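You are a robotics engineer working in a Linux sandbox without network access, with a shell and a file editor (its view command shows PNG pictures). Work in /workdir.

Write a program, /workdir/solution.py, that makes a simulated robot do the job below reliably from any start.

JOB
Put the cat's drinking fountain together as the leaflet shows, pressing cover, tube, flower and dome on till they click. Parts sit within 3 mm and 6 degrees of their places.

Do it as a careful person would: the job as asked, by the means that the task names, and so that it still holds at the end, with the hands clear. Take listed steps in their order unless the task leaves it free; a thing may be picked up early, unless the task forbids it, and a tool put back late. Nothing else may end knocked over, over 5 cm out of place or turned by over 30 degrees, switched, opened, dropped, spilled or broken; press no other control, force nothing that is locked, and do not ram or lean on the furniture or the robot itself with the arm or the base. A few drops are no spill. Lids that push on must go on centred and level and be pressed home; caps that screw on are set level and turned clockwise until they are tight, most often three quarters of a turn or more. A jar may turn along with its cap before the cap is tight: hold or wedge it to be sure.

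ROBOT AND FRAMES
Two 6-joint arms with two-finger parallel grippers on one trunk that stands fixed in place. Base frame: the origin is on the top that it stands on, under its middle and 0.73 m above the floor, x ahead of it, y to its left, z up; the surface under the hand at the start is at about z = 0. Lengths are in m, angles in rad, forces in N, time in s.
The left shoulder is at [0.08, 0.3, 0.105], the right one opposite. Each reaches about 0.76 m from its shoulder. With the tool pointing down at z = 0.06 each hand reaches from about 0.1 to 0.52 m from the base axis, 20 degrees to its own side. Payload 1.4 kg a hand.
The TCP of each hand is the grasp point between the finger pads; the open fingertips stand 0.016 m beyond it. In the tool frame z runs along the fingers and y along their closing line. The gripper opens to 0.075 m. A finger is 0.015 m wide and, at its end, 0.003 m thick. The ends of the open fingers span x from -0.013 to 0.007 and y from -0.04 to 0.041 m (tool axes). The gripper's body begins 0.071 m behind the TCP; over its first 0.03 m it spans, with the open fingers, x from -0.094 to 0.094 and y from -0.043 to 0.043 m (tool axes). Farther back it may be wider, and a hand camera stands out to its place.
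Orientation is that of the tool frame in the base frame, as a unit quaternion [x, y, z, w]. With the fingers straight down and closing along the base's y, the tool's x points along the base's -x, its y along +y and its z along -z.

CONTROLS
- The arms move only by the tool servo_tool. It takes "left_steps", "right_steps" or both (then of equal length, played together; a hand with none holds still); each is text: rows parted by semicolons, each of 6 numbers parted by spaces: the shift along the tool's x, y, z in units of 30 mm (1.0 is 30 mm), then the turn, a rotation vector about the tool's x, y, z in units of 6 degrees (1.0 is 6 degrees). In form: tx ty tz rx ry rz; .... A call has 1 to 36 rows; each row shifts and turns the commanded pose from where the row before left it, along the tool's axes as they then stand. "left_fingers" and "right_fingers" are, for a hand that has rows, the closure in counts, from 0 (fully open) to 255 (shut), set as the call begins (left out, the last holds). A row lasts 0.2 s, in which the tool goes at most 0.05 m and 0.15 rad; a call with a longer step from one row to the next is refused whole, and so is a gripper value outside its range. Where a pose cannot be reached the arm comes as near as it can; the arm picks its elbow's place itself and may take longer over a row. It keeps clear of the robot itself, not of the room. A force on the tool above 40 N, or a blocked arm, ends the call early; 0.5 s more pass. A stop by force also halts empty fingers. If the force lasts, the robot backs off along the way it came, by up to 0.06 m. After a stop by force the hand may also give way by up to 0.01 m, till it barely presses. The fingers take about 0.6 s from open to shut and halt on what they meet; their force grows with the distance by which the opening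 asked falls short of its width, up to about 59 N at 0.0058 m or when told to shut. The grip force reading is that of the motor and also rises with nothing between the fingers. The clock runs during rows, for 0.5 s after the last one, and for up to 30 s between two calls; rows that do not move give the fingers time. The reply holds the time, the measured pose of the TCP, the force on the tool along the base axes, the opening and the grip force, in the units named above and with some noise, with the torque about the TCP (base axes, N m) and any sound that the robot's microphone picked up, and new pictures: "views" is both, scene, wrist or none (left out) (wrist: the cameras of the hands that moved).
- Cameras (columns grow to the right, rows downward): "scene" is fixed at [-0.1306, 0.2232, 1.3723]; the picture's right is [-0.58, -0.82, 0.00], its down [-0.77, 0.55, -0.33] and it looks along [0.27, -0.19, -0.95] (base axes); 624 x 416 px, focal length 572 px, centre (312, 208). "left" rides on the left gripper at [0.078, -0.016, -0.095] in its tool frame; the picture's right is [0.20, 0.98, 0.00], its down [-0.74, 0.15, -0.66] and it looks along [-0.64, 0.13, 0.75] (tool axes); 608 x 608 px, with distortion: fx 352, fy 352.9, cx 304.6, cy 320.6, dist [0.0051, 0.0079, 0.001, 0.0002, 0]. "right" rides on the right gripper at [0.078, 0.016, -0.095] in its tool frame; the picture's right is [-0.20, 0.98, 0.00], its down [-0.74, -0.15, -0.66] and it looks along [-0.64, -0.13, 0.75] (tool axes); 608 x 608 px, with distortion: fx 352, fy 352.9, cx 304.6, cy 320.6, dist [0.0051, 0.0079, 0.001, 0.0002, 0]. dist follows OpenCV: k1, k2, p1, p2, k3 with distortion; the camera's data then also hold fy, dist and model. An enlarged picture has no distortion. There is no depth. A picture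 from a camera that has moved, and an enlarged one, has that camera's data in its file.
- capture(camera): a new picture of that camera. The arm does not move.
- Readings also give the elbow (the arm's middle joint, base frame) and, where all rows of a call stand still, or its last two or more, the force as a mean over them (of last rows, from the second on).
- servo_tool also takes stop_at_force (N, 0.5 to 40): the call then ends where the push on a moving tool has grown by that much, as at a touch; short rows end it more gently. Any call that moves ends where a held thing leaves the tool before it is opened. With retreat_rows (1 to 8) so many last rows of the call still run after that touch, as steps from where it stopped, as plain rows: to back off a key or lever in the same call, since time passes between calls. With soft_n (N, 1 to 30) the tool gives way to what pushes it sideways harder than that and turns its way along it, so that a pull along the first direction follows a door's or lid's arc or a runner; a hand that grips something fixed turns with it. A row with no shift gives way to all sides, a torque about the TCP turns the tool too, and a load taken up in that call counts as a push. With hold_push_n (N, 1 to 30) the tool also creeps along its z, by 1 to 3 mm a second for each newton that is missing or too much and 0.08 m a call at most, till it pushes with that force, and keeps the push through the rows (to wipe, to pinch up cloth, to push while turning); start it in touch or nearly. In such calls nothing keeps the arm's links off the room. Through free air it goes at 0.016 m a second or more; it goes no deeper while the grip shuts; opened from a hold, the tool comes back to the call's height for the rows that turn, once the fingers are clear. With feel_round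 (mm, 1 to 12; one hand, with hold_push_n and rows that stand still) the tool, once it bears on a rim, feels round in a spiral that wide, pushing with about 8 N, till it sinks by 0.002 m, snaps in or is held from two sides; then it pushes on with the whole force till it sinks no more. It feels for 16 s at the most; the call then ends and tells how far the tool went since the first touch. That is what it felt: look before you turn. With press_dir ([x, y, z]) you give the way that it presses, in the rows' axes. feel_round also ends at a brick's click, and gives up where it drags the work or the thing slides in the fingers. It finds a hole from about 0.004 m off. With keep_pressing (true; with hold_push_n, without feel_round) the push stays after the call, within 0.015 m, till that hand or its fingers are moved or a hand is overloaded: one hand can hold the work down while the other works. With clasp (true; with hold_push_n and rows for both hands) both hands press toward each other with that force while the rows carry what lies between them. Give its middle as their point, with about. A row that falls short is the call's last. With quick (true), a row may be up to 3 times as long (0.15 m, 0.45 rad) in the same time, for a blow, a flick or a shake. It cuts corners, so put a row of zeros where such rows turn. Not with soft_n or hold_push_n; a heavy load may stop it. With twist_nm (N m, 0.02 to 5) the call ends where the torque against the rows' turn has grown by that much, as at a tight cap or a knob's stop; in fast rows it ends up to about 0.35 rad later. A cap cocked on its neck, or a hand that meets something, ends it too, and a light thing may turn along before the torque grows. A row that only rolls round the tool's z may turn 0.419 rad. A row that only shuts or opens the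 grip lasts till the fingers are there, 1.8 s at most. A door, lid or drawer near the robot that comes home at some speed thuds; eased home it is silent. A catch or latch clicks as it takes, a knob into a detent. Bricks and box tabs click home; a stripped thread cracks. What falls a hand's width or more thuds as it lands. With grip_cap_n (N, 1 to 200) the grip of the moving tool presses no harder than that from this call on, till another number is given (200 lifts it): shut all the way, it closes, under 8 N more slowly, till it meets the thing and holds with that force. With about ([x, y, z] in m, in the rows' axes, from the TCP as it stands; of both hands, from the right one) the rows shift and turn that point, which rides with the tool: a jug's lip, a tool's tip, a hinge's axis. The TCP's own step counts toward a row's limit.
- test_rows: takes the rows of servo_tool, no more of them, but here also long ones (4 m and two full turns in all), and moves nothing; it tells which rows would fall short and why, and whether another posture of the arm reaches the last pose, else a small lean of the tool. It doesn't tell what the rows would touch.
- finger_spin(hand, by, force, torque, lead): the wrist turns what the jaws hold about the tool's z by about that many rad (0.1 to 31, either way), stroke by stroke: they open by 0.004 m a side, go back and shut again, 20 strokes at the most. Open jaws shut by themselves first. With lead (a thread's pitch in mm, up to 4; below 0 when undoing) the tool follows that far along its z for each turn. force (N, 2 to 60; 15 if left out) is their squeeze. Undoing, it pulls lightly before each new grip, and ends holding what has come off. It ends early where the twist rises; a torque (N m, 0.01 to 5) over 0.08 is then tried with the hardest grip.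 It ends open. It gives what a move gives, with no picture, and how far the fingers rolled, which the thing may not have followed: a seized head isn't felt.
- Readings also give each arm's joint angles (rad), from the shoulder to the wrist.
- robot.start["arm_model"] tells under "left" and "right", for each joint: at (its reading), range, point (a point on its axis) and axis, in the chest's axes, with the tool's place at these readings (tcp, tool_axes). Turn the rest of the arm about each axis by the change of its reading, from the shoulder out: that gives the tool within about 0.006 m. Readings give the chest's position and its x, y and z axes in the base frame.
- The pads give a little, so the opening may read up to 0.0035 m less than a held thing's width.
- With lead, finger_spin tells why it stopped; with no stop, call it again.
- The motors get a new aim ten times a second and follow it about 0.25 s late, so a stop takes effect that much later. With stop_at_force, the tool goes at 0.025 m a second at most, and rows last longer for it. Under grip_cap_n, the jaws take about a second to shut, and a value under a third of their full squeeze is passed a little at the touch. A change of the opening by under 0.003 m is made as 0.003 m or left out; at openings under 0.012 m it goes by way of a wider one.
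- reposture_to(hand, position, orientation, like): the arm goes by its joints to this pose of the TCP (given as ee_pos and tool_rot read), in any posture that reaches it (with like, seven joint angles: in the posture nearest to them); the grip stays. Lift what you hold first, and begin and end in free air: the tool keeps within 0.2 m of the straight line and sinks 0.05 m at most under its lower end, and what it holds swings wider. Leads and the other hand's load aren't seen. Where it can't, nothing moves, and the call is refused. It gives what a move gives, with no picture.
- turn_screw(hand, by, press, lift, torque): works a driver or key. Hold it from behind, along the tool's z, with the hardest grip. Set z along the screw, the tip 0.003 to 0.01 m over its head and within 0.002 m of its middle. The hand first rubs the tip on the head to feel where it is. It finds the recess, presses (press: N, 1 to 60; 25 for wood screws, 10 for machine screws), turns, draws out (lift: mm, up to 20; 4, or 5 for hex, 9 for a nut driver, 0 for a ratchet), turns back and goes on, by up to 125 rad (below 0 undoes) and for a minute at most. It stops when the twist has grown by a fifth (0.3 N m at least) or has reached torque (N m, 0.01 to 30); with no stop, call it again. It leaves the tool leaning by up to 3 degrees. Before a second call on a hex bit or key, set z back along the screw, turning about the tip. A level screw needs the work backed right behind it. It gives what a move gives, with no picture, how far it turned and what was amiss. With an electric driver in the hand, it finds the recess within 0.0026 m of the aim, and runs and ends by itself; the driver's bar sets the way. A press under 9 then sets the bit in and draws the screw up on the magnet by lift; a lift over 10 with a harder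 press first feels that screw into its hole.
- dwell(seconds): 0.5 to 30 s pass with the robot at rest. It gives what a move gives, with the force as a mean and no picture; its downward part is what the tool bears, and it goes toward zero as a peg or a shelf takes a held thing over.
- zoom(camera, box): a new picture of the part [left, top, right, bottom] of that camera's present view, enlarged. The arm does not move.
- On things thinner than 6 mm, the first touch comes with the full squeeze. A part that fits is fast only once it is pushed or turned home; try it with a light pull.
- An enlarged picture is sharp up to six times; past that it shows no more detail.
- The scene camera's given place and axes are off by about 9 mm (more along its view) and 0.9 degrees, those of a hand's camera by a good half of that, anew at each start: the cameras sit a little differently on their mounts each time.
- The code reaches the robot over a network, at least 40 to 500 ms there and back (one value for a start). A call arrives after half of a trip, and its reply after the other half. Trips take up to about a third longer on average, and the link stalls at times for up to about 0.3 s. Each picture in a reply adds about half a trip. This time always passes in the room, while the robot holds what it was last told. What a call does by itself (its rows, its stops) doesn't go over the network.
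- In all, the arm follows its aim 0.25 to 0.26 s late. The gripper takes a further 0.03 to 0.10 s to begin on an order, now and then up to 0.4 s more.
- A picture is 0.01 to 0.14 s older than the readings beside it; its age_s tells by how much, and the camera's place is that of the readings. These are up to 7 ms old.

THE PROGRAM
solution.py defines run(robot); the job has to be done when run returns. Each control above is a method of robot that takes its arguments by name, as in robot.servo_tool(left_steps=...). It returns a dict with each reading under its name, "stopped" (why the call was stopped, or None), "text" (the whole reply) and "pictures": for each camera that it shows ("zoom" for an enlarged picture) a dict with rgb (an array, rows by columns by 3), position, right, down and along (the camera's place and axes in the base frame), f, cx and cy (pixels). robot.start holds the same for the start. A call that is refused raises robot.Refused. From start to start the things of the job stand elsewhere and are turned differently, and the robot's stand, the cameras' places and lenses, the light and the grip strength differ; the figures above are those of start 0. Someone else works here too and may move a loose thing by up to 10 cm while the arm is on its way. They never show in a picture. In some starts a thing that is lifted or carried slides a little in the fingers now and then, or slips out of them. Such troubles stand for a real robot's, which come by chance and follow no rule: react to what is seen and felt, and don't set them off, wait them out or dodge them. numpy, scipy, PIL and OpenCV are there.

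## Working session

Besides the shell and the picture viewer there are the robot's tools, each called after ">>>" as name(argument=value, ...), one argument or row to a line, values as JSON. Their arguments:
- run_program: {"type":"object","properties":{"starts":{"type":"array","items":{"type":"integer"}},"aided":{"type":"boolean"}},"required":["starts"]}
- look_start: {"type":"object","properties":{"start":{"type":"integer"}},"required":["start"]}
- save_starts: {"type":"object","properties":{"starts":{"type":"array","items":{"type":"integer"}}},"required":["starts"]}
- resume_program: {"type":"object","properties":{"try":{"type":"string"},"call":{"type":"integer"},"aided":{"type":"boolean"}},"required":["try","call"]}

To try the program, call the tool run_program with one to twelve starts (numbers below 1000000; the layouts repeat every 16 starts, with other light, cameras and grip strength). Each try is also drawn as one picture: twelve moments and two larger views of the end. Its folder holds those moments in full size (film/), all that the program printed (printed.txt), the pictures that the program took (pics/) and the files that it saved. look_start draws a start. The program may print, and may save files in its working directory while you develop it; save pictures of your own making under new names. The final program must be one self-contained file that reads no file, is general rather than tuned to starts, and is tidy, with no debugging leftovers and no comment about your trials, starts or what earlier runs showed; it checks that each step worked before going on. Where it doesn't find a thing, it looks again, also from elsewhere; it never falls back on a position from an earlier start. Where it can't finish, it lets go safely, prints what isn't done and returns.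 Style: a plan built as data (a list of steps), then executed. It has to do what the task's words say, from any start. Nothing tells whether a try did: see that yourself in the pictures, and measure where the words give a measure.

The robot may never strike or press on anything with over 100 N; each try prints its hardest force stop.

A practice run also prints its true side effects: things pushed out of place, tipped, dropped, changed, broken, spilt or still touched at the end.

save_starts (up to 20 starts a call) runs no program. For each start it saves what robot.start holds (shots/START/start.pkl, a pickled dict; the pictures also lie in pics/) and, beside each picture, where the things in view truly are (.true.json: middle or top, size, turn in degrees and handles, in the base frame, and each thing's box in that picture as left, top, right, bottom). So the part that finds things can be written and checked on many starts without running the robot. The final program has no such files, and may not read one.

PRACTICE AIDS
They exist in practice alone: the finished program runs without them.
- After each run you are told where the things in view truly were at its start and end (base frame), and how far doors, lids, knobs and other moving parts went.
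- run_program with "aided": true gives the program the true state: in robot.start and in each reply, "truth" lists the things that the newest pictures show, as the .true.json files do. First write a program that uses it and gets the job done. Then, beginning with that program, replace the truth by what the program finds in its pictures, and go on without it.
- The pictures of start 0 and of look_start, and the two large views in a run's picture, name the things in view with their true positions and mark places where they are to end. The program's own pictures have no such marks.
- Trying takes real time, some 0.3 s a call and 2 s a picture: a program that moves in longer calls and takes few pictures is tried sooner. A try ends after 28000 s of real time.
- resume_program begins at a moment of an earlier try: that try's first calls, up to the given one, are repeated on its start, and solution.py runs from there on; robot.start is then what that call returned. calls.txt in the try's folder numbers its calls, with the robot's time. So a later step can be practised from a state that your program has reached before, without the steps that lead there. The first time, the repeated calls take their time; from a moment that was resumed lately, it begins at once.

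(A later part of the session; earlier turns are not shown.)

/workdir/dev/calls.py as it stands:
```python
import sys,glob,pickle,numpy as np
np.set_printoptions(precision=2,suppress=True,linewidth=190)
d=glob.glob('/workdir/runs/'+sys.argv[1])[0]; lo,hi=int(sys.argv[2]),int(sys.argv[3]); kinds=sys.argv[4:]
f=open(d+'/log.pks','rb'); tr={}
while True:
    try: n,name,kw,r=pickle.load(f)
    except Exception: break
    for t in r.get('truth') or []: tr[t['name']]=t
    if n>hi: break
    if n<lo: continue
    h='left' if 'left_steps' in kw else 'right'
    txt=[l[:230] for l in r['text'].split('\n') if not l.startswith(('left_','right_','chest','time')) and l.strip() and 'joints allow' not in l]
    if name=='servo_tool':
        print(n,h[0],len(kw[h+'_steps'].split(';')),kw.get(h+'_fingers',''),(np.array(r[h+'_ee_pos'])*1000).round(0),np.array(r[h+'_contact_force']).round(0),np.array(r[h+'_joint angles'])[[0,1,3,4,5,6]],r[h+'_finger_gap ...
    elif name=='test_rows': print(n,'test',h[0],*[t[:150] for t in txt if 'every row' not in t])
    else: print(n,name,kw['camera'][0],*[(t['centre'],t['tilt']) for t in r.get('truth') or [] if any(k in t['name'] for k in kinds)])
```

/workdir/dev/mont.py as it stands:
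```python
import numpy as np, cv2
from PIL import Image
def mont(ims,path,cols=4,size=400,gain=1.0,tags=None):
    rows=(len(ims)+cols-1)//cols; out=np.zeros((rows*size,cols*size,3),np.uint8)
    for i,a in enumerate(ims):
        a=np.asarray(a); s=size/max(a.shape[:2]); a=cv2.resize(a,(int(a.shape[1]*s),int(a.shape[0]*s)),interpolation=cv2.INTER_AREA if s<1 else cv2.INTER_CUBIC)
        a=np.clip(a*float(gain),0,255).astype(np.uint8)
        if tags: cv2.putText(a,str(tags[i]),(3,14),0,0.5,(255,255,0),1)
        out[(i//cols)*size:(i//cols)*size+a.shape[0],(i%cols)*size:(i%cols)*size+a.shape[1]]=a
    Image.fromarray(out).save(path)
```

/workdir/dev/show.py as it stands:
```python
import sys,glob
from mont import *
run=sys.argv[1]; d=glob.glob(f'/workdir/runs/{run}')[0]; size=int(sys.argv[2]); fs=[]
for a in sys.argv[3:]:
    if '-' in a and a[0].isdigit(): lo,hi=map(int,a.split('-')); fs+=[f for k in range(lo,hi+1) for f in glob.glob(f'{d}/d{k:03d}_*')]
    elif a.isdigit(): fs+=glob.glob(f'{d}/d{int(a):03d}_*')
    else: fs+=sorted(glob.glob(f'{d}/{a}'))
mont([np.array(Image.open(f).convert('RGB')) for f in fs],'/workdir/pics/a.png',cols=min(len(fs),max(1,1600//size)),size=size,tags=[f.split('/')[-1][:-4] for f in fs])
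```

View /workdir/pics/a.png

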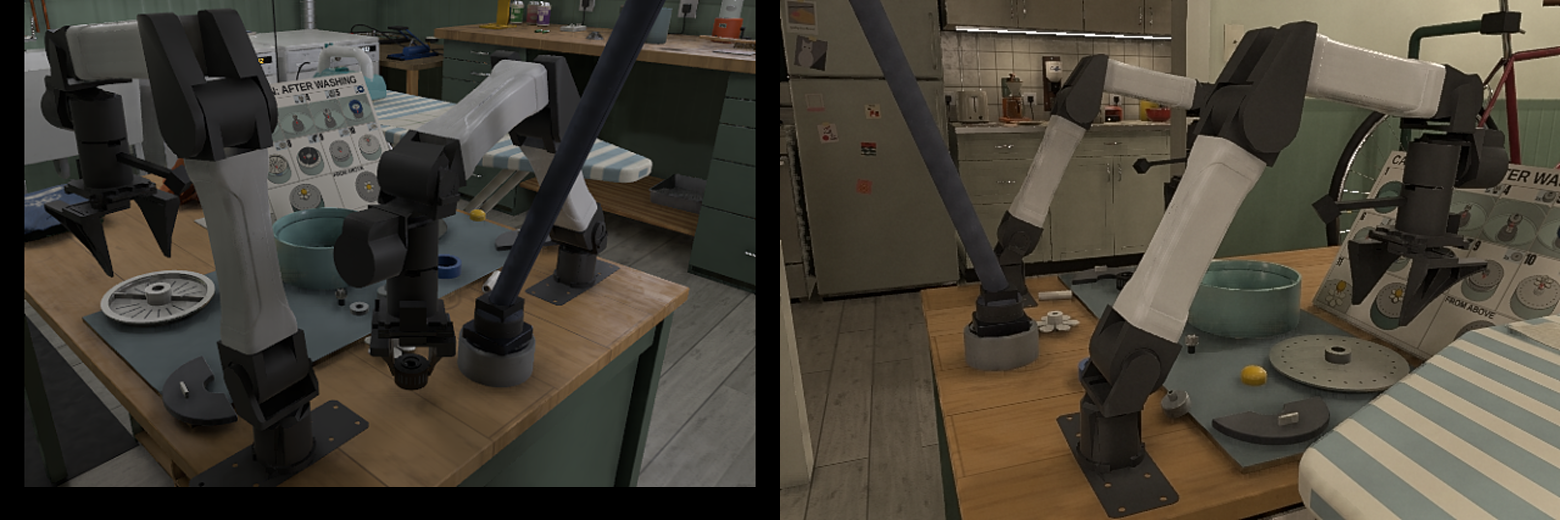

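```bash
cd /workdir/dev && awk '/STEP cover/,0' ../runs/035_start100/notes.txt | cut -c1-150 | head -70; python calls.py 035_start100 232 240 foam
```

```text
#222 t434 STEP cover True real 1089 cpu 133 rss 359
   truth [([0.375, -0.015, 0.055], 0)]
CHECKPOINT cover call 222
#228 t444 inspect foam ring sup 0.90 n298 err[-0.2 -0.7  1.9] tilt 0.8/0 pic 38
#233 t453 take foam ring sup 0.87 n294 err[0.6 0.4 0.7] tilt 0.2/0 pic 39 [ 0.9  1.1 -1.2 -0.2 -0.9  0. ]
#237 t460 reached [-0.9 -0.2  0.4 -0.2  0.1  0.2]
#238 t462   !! stopped in row 1 (right hand): the held thing left the tool; the commanded pose is now the measured one None
#238 t462 gap 0.0544
foam ring: the fingers did not close on the foam ring
#246 t474 inspect foam ring sup 0.91 n284 err[-0.1 -1.7  1.3] tilt 0.6/0 pic 40
#251 t482 take foam ring sup 0.93 n290 err[0.6 0.1 0.8] tilt 0.1/0 pic 41 [ 0.8  1.8 -0.5  0.1 -0.5  0. ]
#256 t489 reached [ 0.9  1.6  2.1  0.5 -0.5  0.2]
#257 t490   !! stopped in row 2 (right hand): the held thing left the tool; the commanded pose is now the measured one None
#257 t490 gap 0.0546
foam ring: the fingers did not close on the foam ring
#265 t504 inspect foam ring sup 0.91 n282 err[ 0.7 -0.4  0.8] tilt 0.6/0 pic 42
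#272 t528 take foam ring sup 0.89 n289 err[ 1.6 -2.1  1.6] tilt 0.5/0 pic 43 [ 0.9 -1.7  0.9 -0.  -0.1  0. ]
#278 t538 reached [ 0.2 -0.2  1.8 -0.1 -0.  -0.1]
#279 t539   !! stopped in row 3 (left hand): the held thing left the tool; the commanded pose is now the measured one None
#279 t539 gap 0.0559
#281 t540 grip foam ring sup 0.55 n255 err[ 2.6 -3.8  2.4] tilt 1.2/0 pic 44 [-2.9  1.2 -1.   0.6 -0.2 -0.1]
#284 t546 grip foam ring sup 0.61 n248 err[ 4.3 -1.2 -0.3] tilt 2.1/1 pic 45 [-2.4 -1.   2.4 -0.4 -1.1  0.5]
#288 t554 compare r pic 46 0.68/130 0.83/183 [-0.4 -0.7 -1.5] [-3.6  3.7 -0.7  0.6  1.5 -0. ]
#289 t554 compare l pic 47 0.60/248 0.66/119 [-1.2 -1.3 -1.4] [-1.3 -1.4 -1.5 -0.1 -0.1  0. ]
#289 t554 measure [-3.7  0.5  1.2  0.2  0.6 -0. ] to home [-4.2  1.4 55.2 -0.5  0.6  0.2]
#293 t562 compare r pic 48 0.76/114 0.51/75 [-0.7  0.3 -1.8] [-3.2  3.5 -4.4 -6.1 -5.5 -0. ]
#294 t562 compare l pic 49 0.25/247 0.73/176 [-2.8  0.5 -2.1] [-1.7  0.1 -4.1 -3.8 -2.  -0. ]
#294 t562 measure [-0.2 -1.2 -2.3 -2.5 -2.4 -0. ] to home [ 0.6 -1.7 25.1 -3.2 -3.  -0.2]
#294 t562 miss [-0.1  1.1  1.9  2.6  2.4 -0. ]
#299 t573 compare r pic 50 0.74/113 0.48/59 [-0.8 -1.8 -0.8] [-2.8  0.4 -2.8 -6.1 -5.7 -0. ]
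#300 t573 compare l pic 51 0.26/268 0.71/182 [-1.7 -0.3 -1.5] [-1.2 -0.8 -3.7 -4.1 -4.2 -0. ]
#300 t573 measure [ 0.8 -0.4 -0.6 -1.5 -1.5 -0. ] to home [ 1.1 -0.7 26.5 -2.1 -2.   0.1]
#300 t573 miss [-0.7  0.1  0.5  1.5  1.4 -0. ]
#303 t579 compare r pic 52 0.79/111 0.46/61 [-1.7 -3.   0.4] [-2.9  1.2 -3.6 -6.  -6.  -0. ]
#304 t579 compare l pic 53 0.33/257 0.76/186 [-1.1 -0.3 -1.9] [-0.9 -1.2 -4.8 -5.2 -5.3 -0. ]
#304 t579 measure [ 0.  -0.  -0.5 -0.9 -1.  -0. ] to home [ 0.7 -0.4 25.6 -1.7 -1.7  0. ]
#304 t579 miss [-0.2 -0.1  1.4  1.   1.1 -0. ]
#309 t589 compare r pic 54 0.18/124 0.33/52 [-1.3 -0.9 -0.8] [-3.5  0.9 -0.9 -1.8 -1.3  0. ]
#310 t589 compare l pic 55 0.13/252 0.75/180 [-1.2 -1.2 -1.8] [-1.  -0.9 -0.5 -1.  -0.9  0. ]
#310 t589 measure [0. 0. 0. 0. 0. 0.] to home [ 0.7 -0.4 28.5 -0.8 -0.7  0.1]
#310 t589 miss [-0.3 -0.2 -1.5  0.1  0.1 -0. ]
#311 t591 entered [-0.5  0.6 18.7  0.2  0.3 -0.1] [-1.3, 2.0, 1.4]
#312 t591 compare r pic 56 0.76/103 0.32/80 [-1.7 -2.4  0.1] [-2.2  0.6 -3.6 -9.  -4.1  0.4]
#313 t591 compare l pic 57 0.18/223 0.80/223 [-1.2 -0.9 -1.2] [-2.6 -1.5 -1.8 -2.3  0.1  0.2]
#313 t591 measure [0. 0. 0. 0. 0. 0.] to home [-0.5  0.6 18.7  0.2  0.3 -0.1]
#316 t597 compare r pic 58 0.74/107 0.45/47 [-0.9 -0.8 -1.2] [ -2.   -0.9  -4.2 -10.7  -5.    0.4]
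#317 t597 compare l pic 59 0.15/246 0.75/181 [-1.1 -1.1 -1.6] [-2.1 -1.1 -2.1 -1.5  1.4  0.2]
#317 t597 measure [ 1.  -0.9 -1.4 -3.2 -0.3  0.1] to home [ 2.  -1.  25.6 -3.9 -0.9  0.2]
#317 t597 miss [-1.6  0.5  1.4  3.3  0.3  0. ]
foam ring: the left arm cannot reach where it should go
#320 t600 grip foam ring sup 0.62 n281 err[ 1.8 -2.4  0.3] tilt 13.5/11 pic 60 [ -2.5  -1.    4.3   3.2 -13.9   0.3]
foam ring: the left arm cannot reach where it should go
#325 t618 grip foam ring sup 0.62 n293 err[-1.5 -3.3 -0.5] tilt 0.7/2 pic 61 [ 0.7  1.4  0.2  0.1 -0.2 -1. ]
#329 t624 compare r pic 62 0.70/141 0.90/148 [ 0.1 -0.5 -1.7] [ 2.2  4.5 -0.9 -0.7 -2.4 -0. ]
#330 t624 compare l pic 63 0.61/293 0.64/194 [-2.5  0.6 -1.1] [-2.3  0.6 -0.9 -0.   0.1  0. ]
#330 t624 measure [-0.6  1.3  1.7 -0.3 -1.  -0. ] to home [-1.2  1.5 51.4 -0.1 -0.9 -0. ]
#337 t630 compare r pic 64 0.61/119 0.25/100 [ 2.2  2.6 -4.2] [ 2.7  8.5 -2.3  0.1 -2.  -0. ]
#338 t630 compare l pic 65 0.66/266 0.73/291 [-2.9  1.9 -1.4] [-2.8  1.5 -1.4 -0.1  0.2  0. ]
#338 t630 measure [-0.9  1.  -0.6  0.1  0.5  0. ] to home [-3.9  2.6 20.7  0.4  0.6 -0.1]
#338 t630 miss [ 4.3 -3.2  6.3 -1.1 -1.1 -0. ]
#345 t637 compare r pic 66 0.64/124 0.59/87 [-0.9 -1.1 -1.4] [ 0.4  3.5  1.  -0.8 -3.   0. ]
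#346 t637 compare l pic 67 0.60/292 0.69/274 [-2.3  2.2 -1.8] [-2.3  2.  -1.5  0.   0.1 -0. ]
#346 t637 measure [ 0.9  0.6  0.5 -0.1 -0.5  0. ] to home [ 0.3  0.3 29.3 -0.7 -1.3  0. ]
#346 t637 miss [ 0.1 -0.9 -2.3  0.   0.7 -0. ]
#353 t644 compare r pic 68 0.63/118 0.30/55 [-3.4 -5.6  3.9] [-3.2 -0.5  6.5  0.  -2.1 -0. ]
#354 t644 compare l pic 69 0.62/292 0.68/286 [-2.8  1.5 -0.9] [-2.9  1.3 -0.8 -0.   0.   0. ]
#354 t644 measure [-1.  -0.7  0.1  0.1  0.4 -0. ] to home [-1.4 -0.5 24.9 -0.2 -0.  -0. ]
#354 t644 miss [ 1.8 -0.1  2.1 -0.5 -0.6 -0. ]
#361 t650 compare r pic 70 0.60/118 0.35/104 [-0.1  0.2 -1.8] [ 0.7  6.3 -0.7 -0.2 -1.9 -0. ]
#362 t650 compare l pic 71 0.66/267 0.73/320 [-2.9  1.8 -1.9] [-3.2  1.6 -1.8 -0.   0.2  0. ]
232 r 9  [ 183. -135.   76.] [-1. -2. -2.] [ 0.89 -0.24  2.21  1.06  1.71  0.87] 0.0742
233 zoom r ([0.189, -0.13, 0.019], 0)
234 r 11  [ 189. -132.   49.] [ 0.  0. -1.] [ 0.88 -0.19  2.28  0.94  1.72  0.87] 0.0742
235 r 9  [ 187. -132.   49.] [ 1.  0. -0.] [ 0.89 -0.2   2.29  0.94  1.73  0.87] 0.0742
236 r 3  [ 190. -133.   34.] [-1.  0.  2.] [ 0.87 -0.17  2.33  0.87  1.72  0.86] 0.0742
237 r 2  [ 191. -133.   32.] [-1.  1.  2.] [ 0.87 -0.16  2.33  0.86  1.72  0.86] 0.0742
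238 r 4 64 [ 190. -133.   31.] [0. 0. 0.] [ 0.87 -0.16  2.33  0.86  1.72  0.85] 0.0544 stopped in row 1 (right hand): the held thing left the tool; the commanded pose is now the measured one
239 r 4 3 [ 190. -133.   31.] [-1.  0. -0.] [ 0.87 -0.16  2.33  0.86  1.72  0.85] 0.0744
240 r 5  [ 183. -132.   73.] [ 1. -1. -3.] [ 0.9  -0.24  2.22  1.04  1.73  0.88] 0.0744
```

```bash
cd /workdir/dev && python show.py '035_start100' 400 39 44-49 54 55 60 61 64; python calls.py 035_start100 282 345 foam | cut -c1-210
```

```text
282 test l
283 l 15  [367. -10. 102.] [-2.  1. -0.] [ 0.78  0.68  0.99  1.28  1.53 -0.04] 0.0559
284 zoom l ([0.369, -0.017, 0.089], 1)
285 l 9  [367.  -7. 100.] [-7.  7. -4.] [ 0.77  0.7   0.96  1.32  1.53 -0.02] 0.0559
286 test r
287 r 20  [ 364. -163.  146.] [4. 1. 3.] [ 0.62 -0.4   2.33  0.47  1.7  -1.66] 0.0745
288 zoom r ([0.37, -0.013, 0.087], 1)
289 zoom l ([0.371, -0.013, 0.087], 1)
290 l 11  [371.  -9.  67.] [ 2. -0.  0.] [ 0.77  0.7   1.1   1.18  1.54 -0.02] 0.0559
291 l 9  [370.  -7.  70.] [-4.  4. -3.] [ 0.77  0.69  1.11  1.18  1.54 -0.02] 0.0559
292 l 9  [371.  -8.  72.] [ 8. -8.  2.] [ 0.77  0.68  1.1   1.18  1.54 -0.02] 0.0559
293 zoom r ([0.375, -0.013, 0.055], 10)
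294 zoom l ([0.375, -0.013, 0.055], 10)
295 l 9  [372.  -9.  80.] [-8.  6. -3.] [ 0.78  0.76  0.95  1.31  1.55 -0.03] 0.0559
296 l 9  [373.  -9.  76.] [ 6. -5.  3.] [ 0.77  0.77  0.94  1.31  1.54 -0.03] 0.0559
297 l 9  [371.  -8.  73.] [-2.  2. -0.] [ 0.77  0.77  0.95  1.31  1.54 -0.03] 0.0559
298 l 9  [372.  -8.  75.] [-0. -0.  0.] [ 0.77  0.77  0.94  1.31  1.54 -0.03] 0.0559
299 zoom r ([0.376, -0.013, 0.058], 6)
300 zoom l ([0.376, -0.013, 0.058], 6)
301 l 9  [374. -10.  79.] [ 0. -0.  0.] [ 0.77  0.83  0.83  1.39  1.54 -0.03] 0.0559
302 l 9  [373.  -9.  75.] [ 6. -7.  3.] [ 0.77  0.83  0.85  1.39  1.54 -0.03] 0.0559
303 zoom r ([0.375, -0.014, 0.057], 4)
304 zoom l ([0.375, -0.014, 0.057], 4)
305 l 9  [371. -10.  76.] [-2.  2. -2.] [ 0.78  0.87  0.76  1.45  1.54 -0.02] 0.0559
306 l 9  [374. -11.  80.] [-8.  8. -3.] [ 0.77  0.89  0.72  1.47  1.54 -0.02] 0.0559
307 l 9  [372.  -8.  67.] [-3.  1. -1.] [ 0.77  0.88  0.79  1.43  1.54 -0.03] 0.0559
308 l 9  [374. -10.  78.] [ 2. -3.  1.] [ 0.77  0.88  0.75  1.46  1.54 -0.03] 0.0559
309 zoom r ([0.377, -0.015, 0.061], 9)
310 zoom l ([0.377, -0.015, 0.061], 9)
311 l 5  [372.  -9.  68.] [-1.  2.  1.] [ 0.77  0.9   0.75  1.46  1.54 -0.03] 0.0559
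312 zoom r ([0.376, -0.014, 0.051], 3)
313 zoom l ([0.376, -0.014, 0.051], 4)
314 l 9  [372. -10.  77.] [-2.  2. -2.] [ 0.78  0.88  0.74  1.46  1.55 -0.02] 0.0559
315 l 9  [374. -10.  77.] [-2.  2. -2.] [ 0.77  0.88  0.75  1.46  1.54 -0.03] 0.0559
316 zoom r ([0.377, -0.015, 0.058], 7)
317 zoom l ([0.377, -0.015, 0.058], 7)
318 test l
319 l 5  [369.  -6.  99.] [10. -8.  4.] [ 0.77  0.73  0.92  1.36  1.54 -0.03] 0.0559
320 zoom l ([0.373, -0.012, 0.08], 11)
321 test r
322 r 21  [ 317. -323.  158.] [-4.  1. -3.] [-0.08  0.12  1.57  1.45  1.58 -0.01] 0.0745
323 test l
324 l 19  [375.  -5. 103.] [ 7. -8.  3.] [ 0.88  0.56  1.2   1.33  1.6  -1.83] 0.0559
325 zoom l ([0.377, -0.013, 0.085], 2)
326 l 9  [373.  -4. 100.] [ 4. -5.  1.] [ 0.88  0.54  1.25  1.3   1.61 -1.85] 0.0559
327 test r
328 r 8  [ 288. -159.  148.] [3. 0. 1.] [ 0.32  0.12  1.66  1.37  1.1  -0.32] 0.0745
329 zoom r ([0.374, -0.013, 0.084], 2)
330 zoom l ([0.374, -0.013, 0.084], 2)
331 l 11  [373.  -6.  79.] [ 2. -2.  2.] [ 0.88  0.54  1.33  1.21  1.6  -1.85] 0.0559 left hand out of reach, approached as far as the arm can: row 4 (row 4: the arm would meet the other arm; short by 0.008 m a
332 l 9  [372.  -5.  76.] [ 4. -4.  3.] [ 0.88  0.54  1.34  1.2   1.6  -1.85] 0.0559 left hand out of reach, approached as far as the arm can: row 2 (row 2: the arm would meet the other arm; short by 0.01 m and
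333 l 9  [372.  -4.  75.] [ 2. -2.  3.] [ 0.88  0.54  1.34  1.2   1.6  -1.85] 0.0559 left hand out of reach, approached as far as the arm can: row 2 (row 2: the arm would meet the other arm; short by 0.012 m an
334 l 9  [370.  -4.  71.] [-0.  2.  1.] [ 0.88  0.55  1.34  1.21  1.59 -1.85] 0.0559 left hand out of reach, approached as far as the arm can: row 2 (row 2: the arm would meet the other arm; short by 0.009 m an
335 l 9  [371.  -4.  70.] [ 1. -0.  1.] [ 0.88  0.55  1.34  1.2   1.59 -1.85] 0.0559 left hand out of reach, approached as far as the arm can: row 2 (row 2: the arm would meet the other arm; short by 0.009 m an
336 l 9  [371.  -4.  70.] [-2.  2. -1.] [ 0.88  0.55  1.34  1.2   1.59 -1.85] 0.0559 left hand out of reach, approached as far as the arm can: row 2 (row 2: the arm would meet the other arm; short by 0.013 m an
337 zoom r ([0.372, -0.012, 0.054], 1)
338 zoom l ([0.372, -0.012, 0.054], 1)
339 l 9  [372.  -5.  71.] [-0.  2. -1.] [ 0.88  0.55  1.34  1.2   1.6  -1.85] 0.0559 left hand out of reach, approached as far as the arm can: row 2 (row 2: the arm would meet the other arm; short by 0.01 m and
340 l 9  [373.  -5.  72.] [ 1. -1. -0.] [ 0.88  0.55  1.34  1.2   1.6  -1.85] 0.0559 left hand out of reach, approached as far as the arm can: row 2 (row 2: the arm would meet the other arm; short by 0.01 m and
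341 l 9  [374.  -5.  73.] [ 1. -1. -2.] [ 0.88  0.55  1.34  1.2   1.6  -1.85] 0.0559 left hand out of reach, approached as far as the arm can: row 2 (row 2: the arm would meet the other arm; short by 0.012 m an
342 l 9  [374.  -5.  73.] [ 0. -1. -2.] [ 0.88  0.55  1.34  1.2   1.6  -1.85] 0.0559 left hand out of reach, approached as far as the arm can: row 2 (row 2: the arm would meet the other arm; short by 0.012 m an
343 l 9  [374.  -6.  74.] [ 3. -2. -2.] [ 0.88  0.55  1.34  1.2   1.6  -1.85] 0.0559 left hand out of reach, approached as far as the arm can: row 2 (row 2: the arm would meet the other arm; short by 0.012 m an
344 l 9  [374.  -6.  78.] [ 2. -1. -0.] [ 0.88  0.54  1.34  1.2   1.6  -1.85] 0.0559 left hand out of reach, approached as far as the arm can: row 2 (row 2: the arm would meet the other arm; short by 0.011 m an
345 zoom r ([0.376, -0.014, 0.062], 3)
```

View /workdir/pics/a.png

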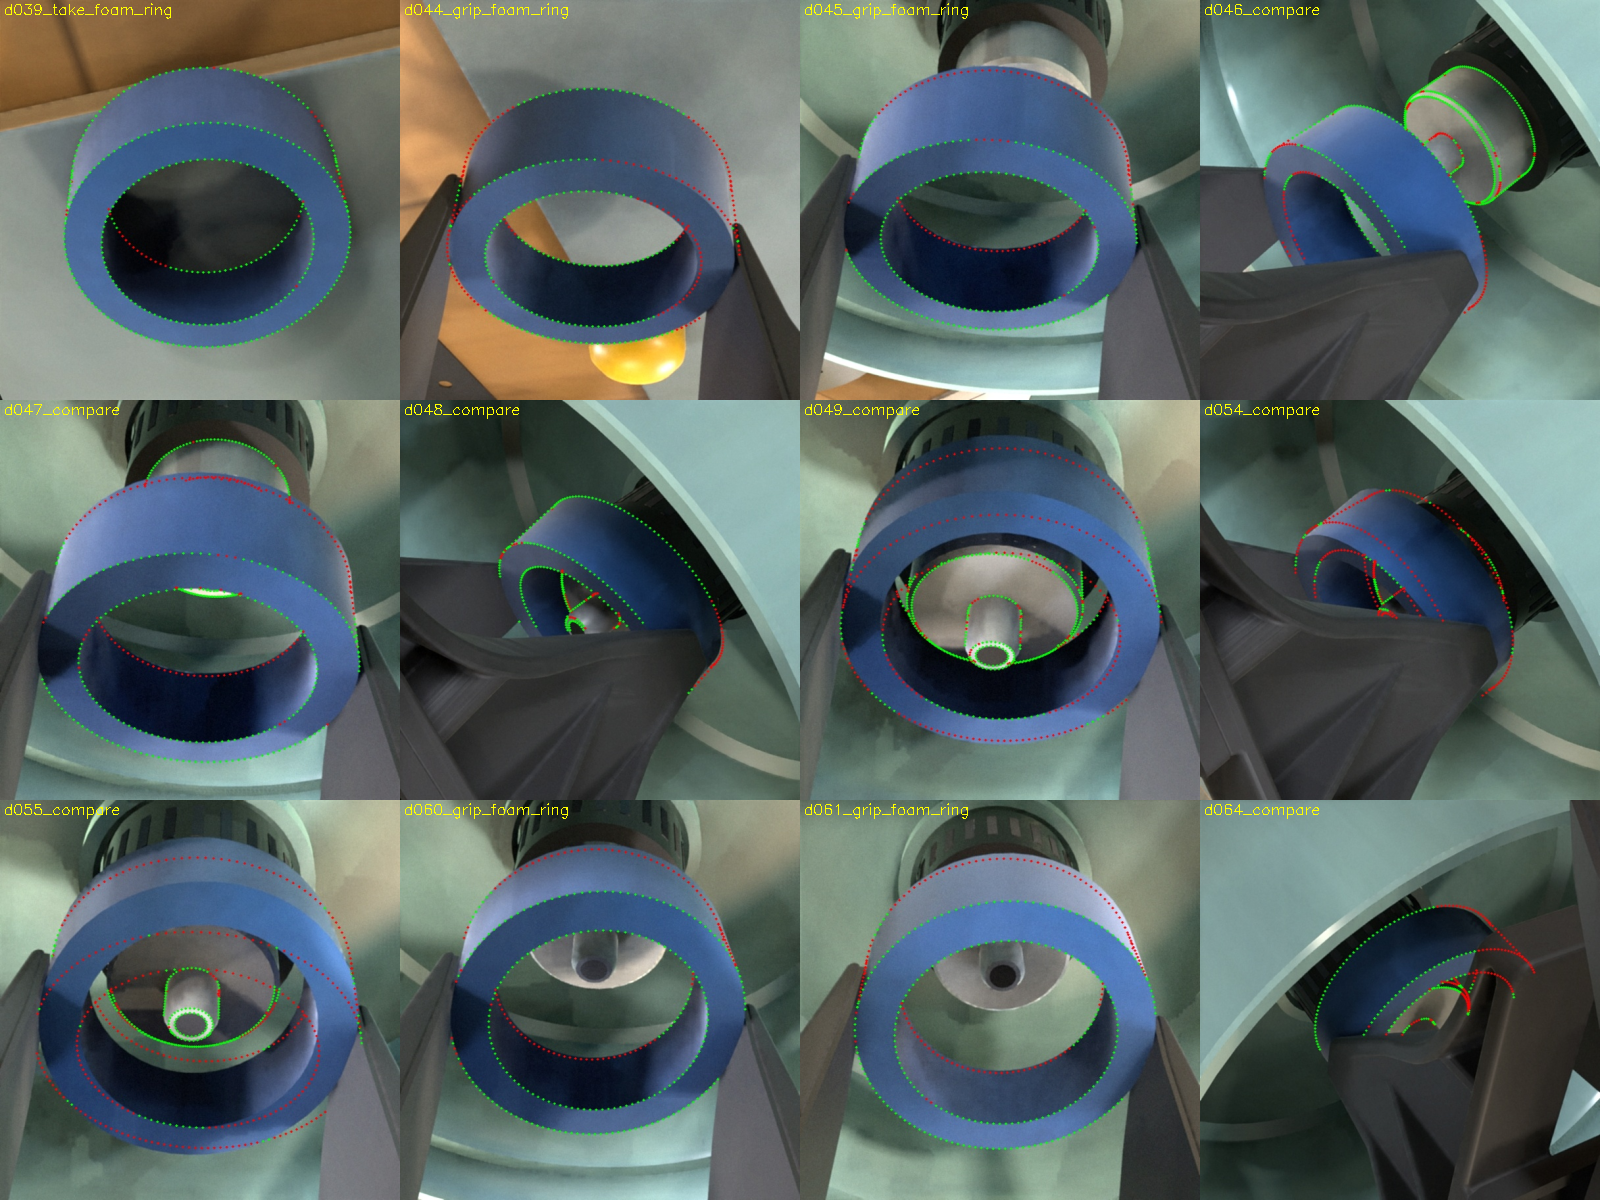

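```bash
cd /workdir; wc -l src/*.py dev/*.py
```

```text
    82 src/00_head.py
   150 src/10_shape.py
    48 src/15_parts.py
   142 src/20_view.py
   115 src/25_fit.py
   390 src/30_arm.py
   185 src/40_find.py
   169 src/45_room.py
   110 src/50_space.py
   174 src/55_scout.py
   245 src/60_handle.py
   365 src/70_build.py
    15 dev/base.py
    38 dev/cal.py
    16 dev/calls.py
    32 dev/exp.py
    49 dev/geo.py
    29 dev/kin.py
    43 dev/lg.py
  2175 dev/lib.py
    10 dev/mont.py
    96 dev/rec.py
    37 dev/rep.py
     8 dev/show.py
    18 dev/syn.py
    20 dev/t1.py
    37 dev/t10.py
    38 dev/t11.py
    24 dev/t11b.py
     8 dev/t12.py
     9 dev/t13.py
    21 dev/t14.py
    31 dev/t15.py
    14 dev/t16.py
    13 dev/t17.py
    34 dev/t18.py
     6 dev/t19.py
    13 dev/t2.py
    11 dev/t20.py
     8 dev/t21.py
    18 dev/t22.py
    11 dev/t23.py
    27 dev/t24.py
    16 dev/t25.py
    21 dev/t26.py
    22 dev/t27.py
    19 dev/t28.py
     9 dev/t29.py
    13 dev/t3.py
    13 dev/t30.py
     8 dev/t31.py
    21 dev/t32.py
    15 dev/t33.py
    19 dev/t34.py
    10 dev/t35.py
    13 dev/t36.py
    55 dev/t4.py
    13 dev/t5.py
    16 dev/t6.py
     8 dev/t7.py
    17 dev/t8.py
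    36 dev/t9.py
    21 dev/x1.py
    12 dev/x2.py
    24 dev/x3.py
     1 dev/x4.py
  5486 total
```

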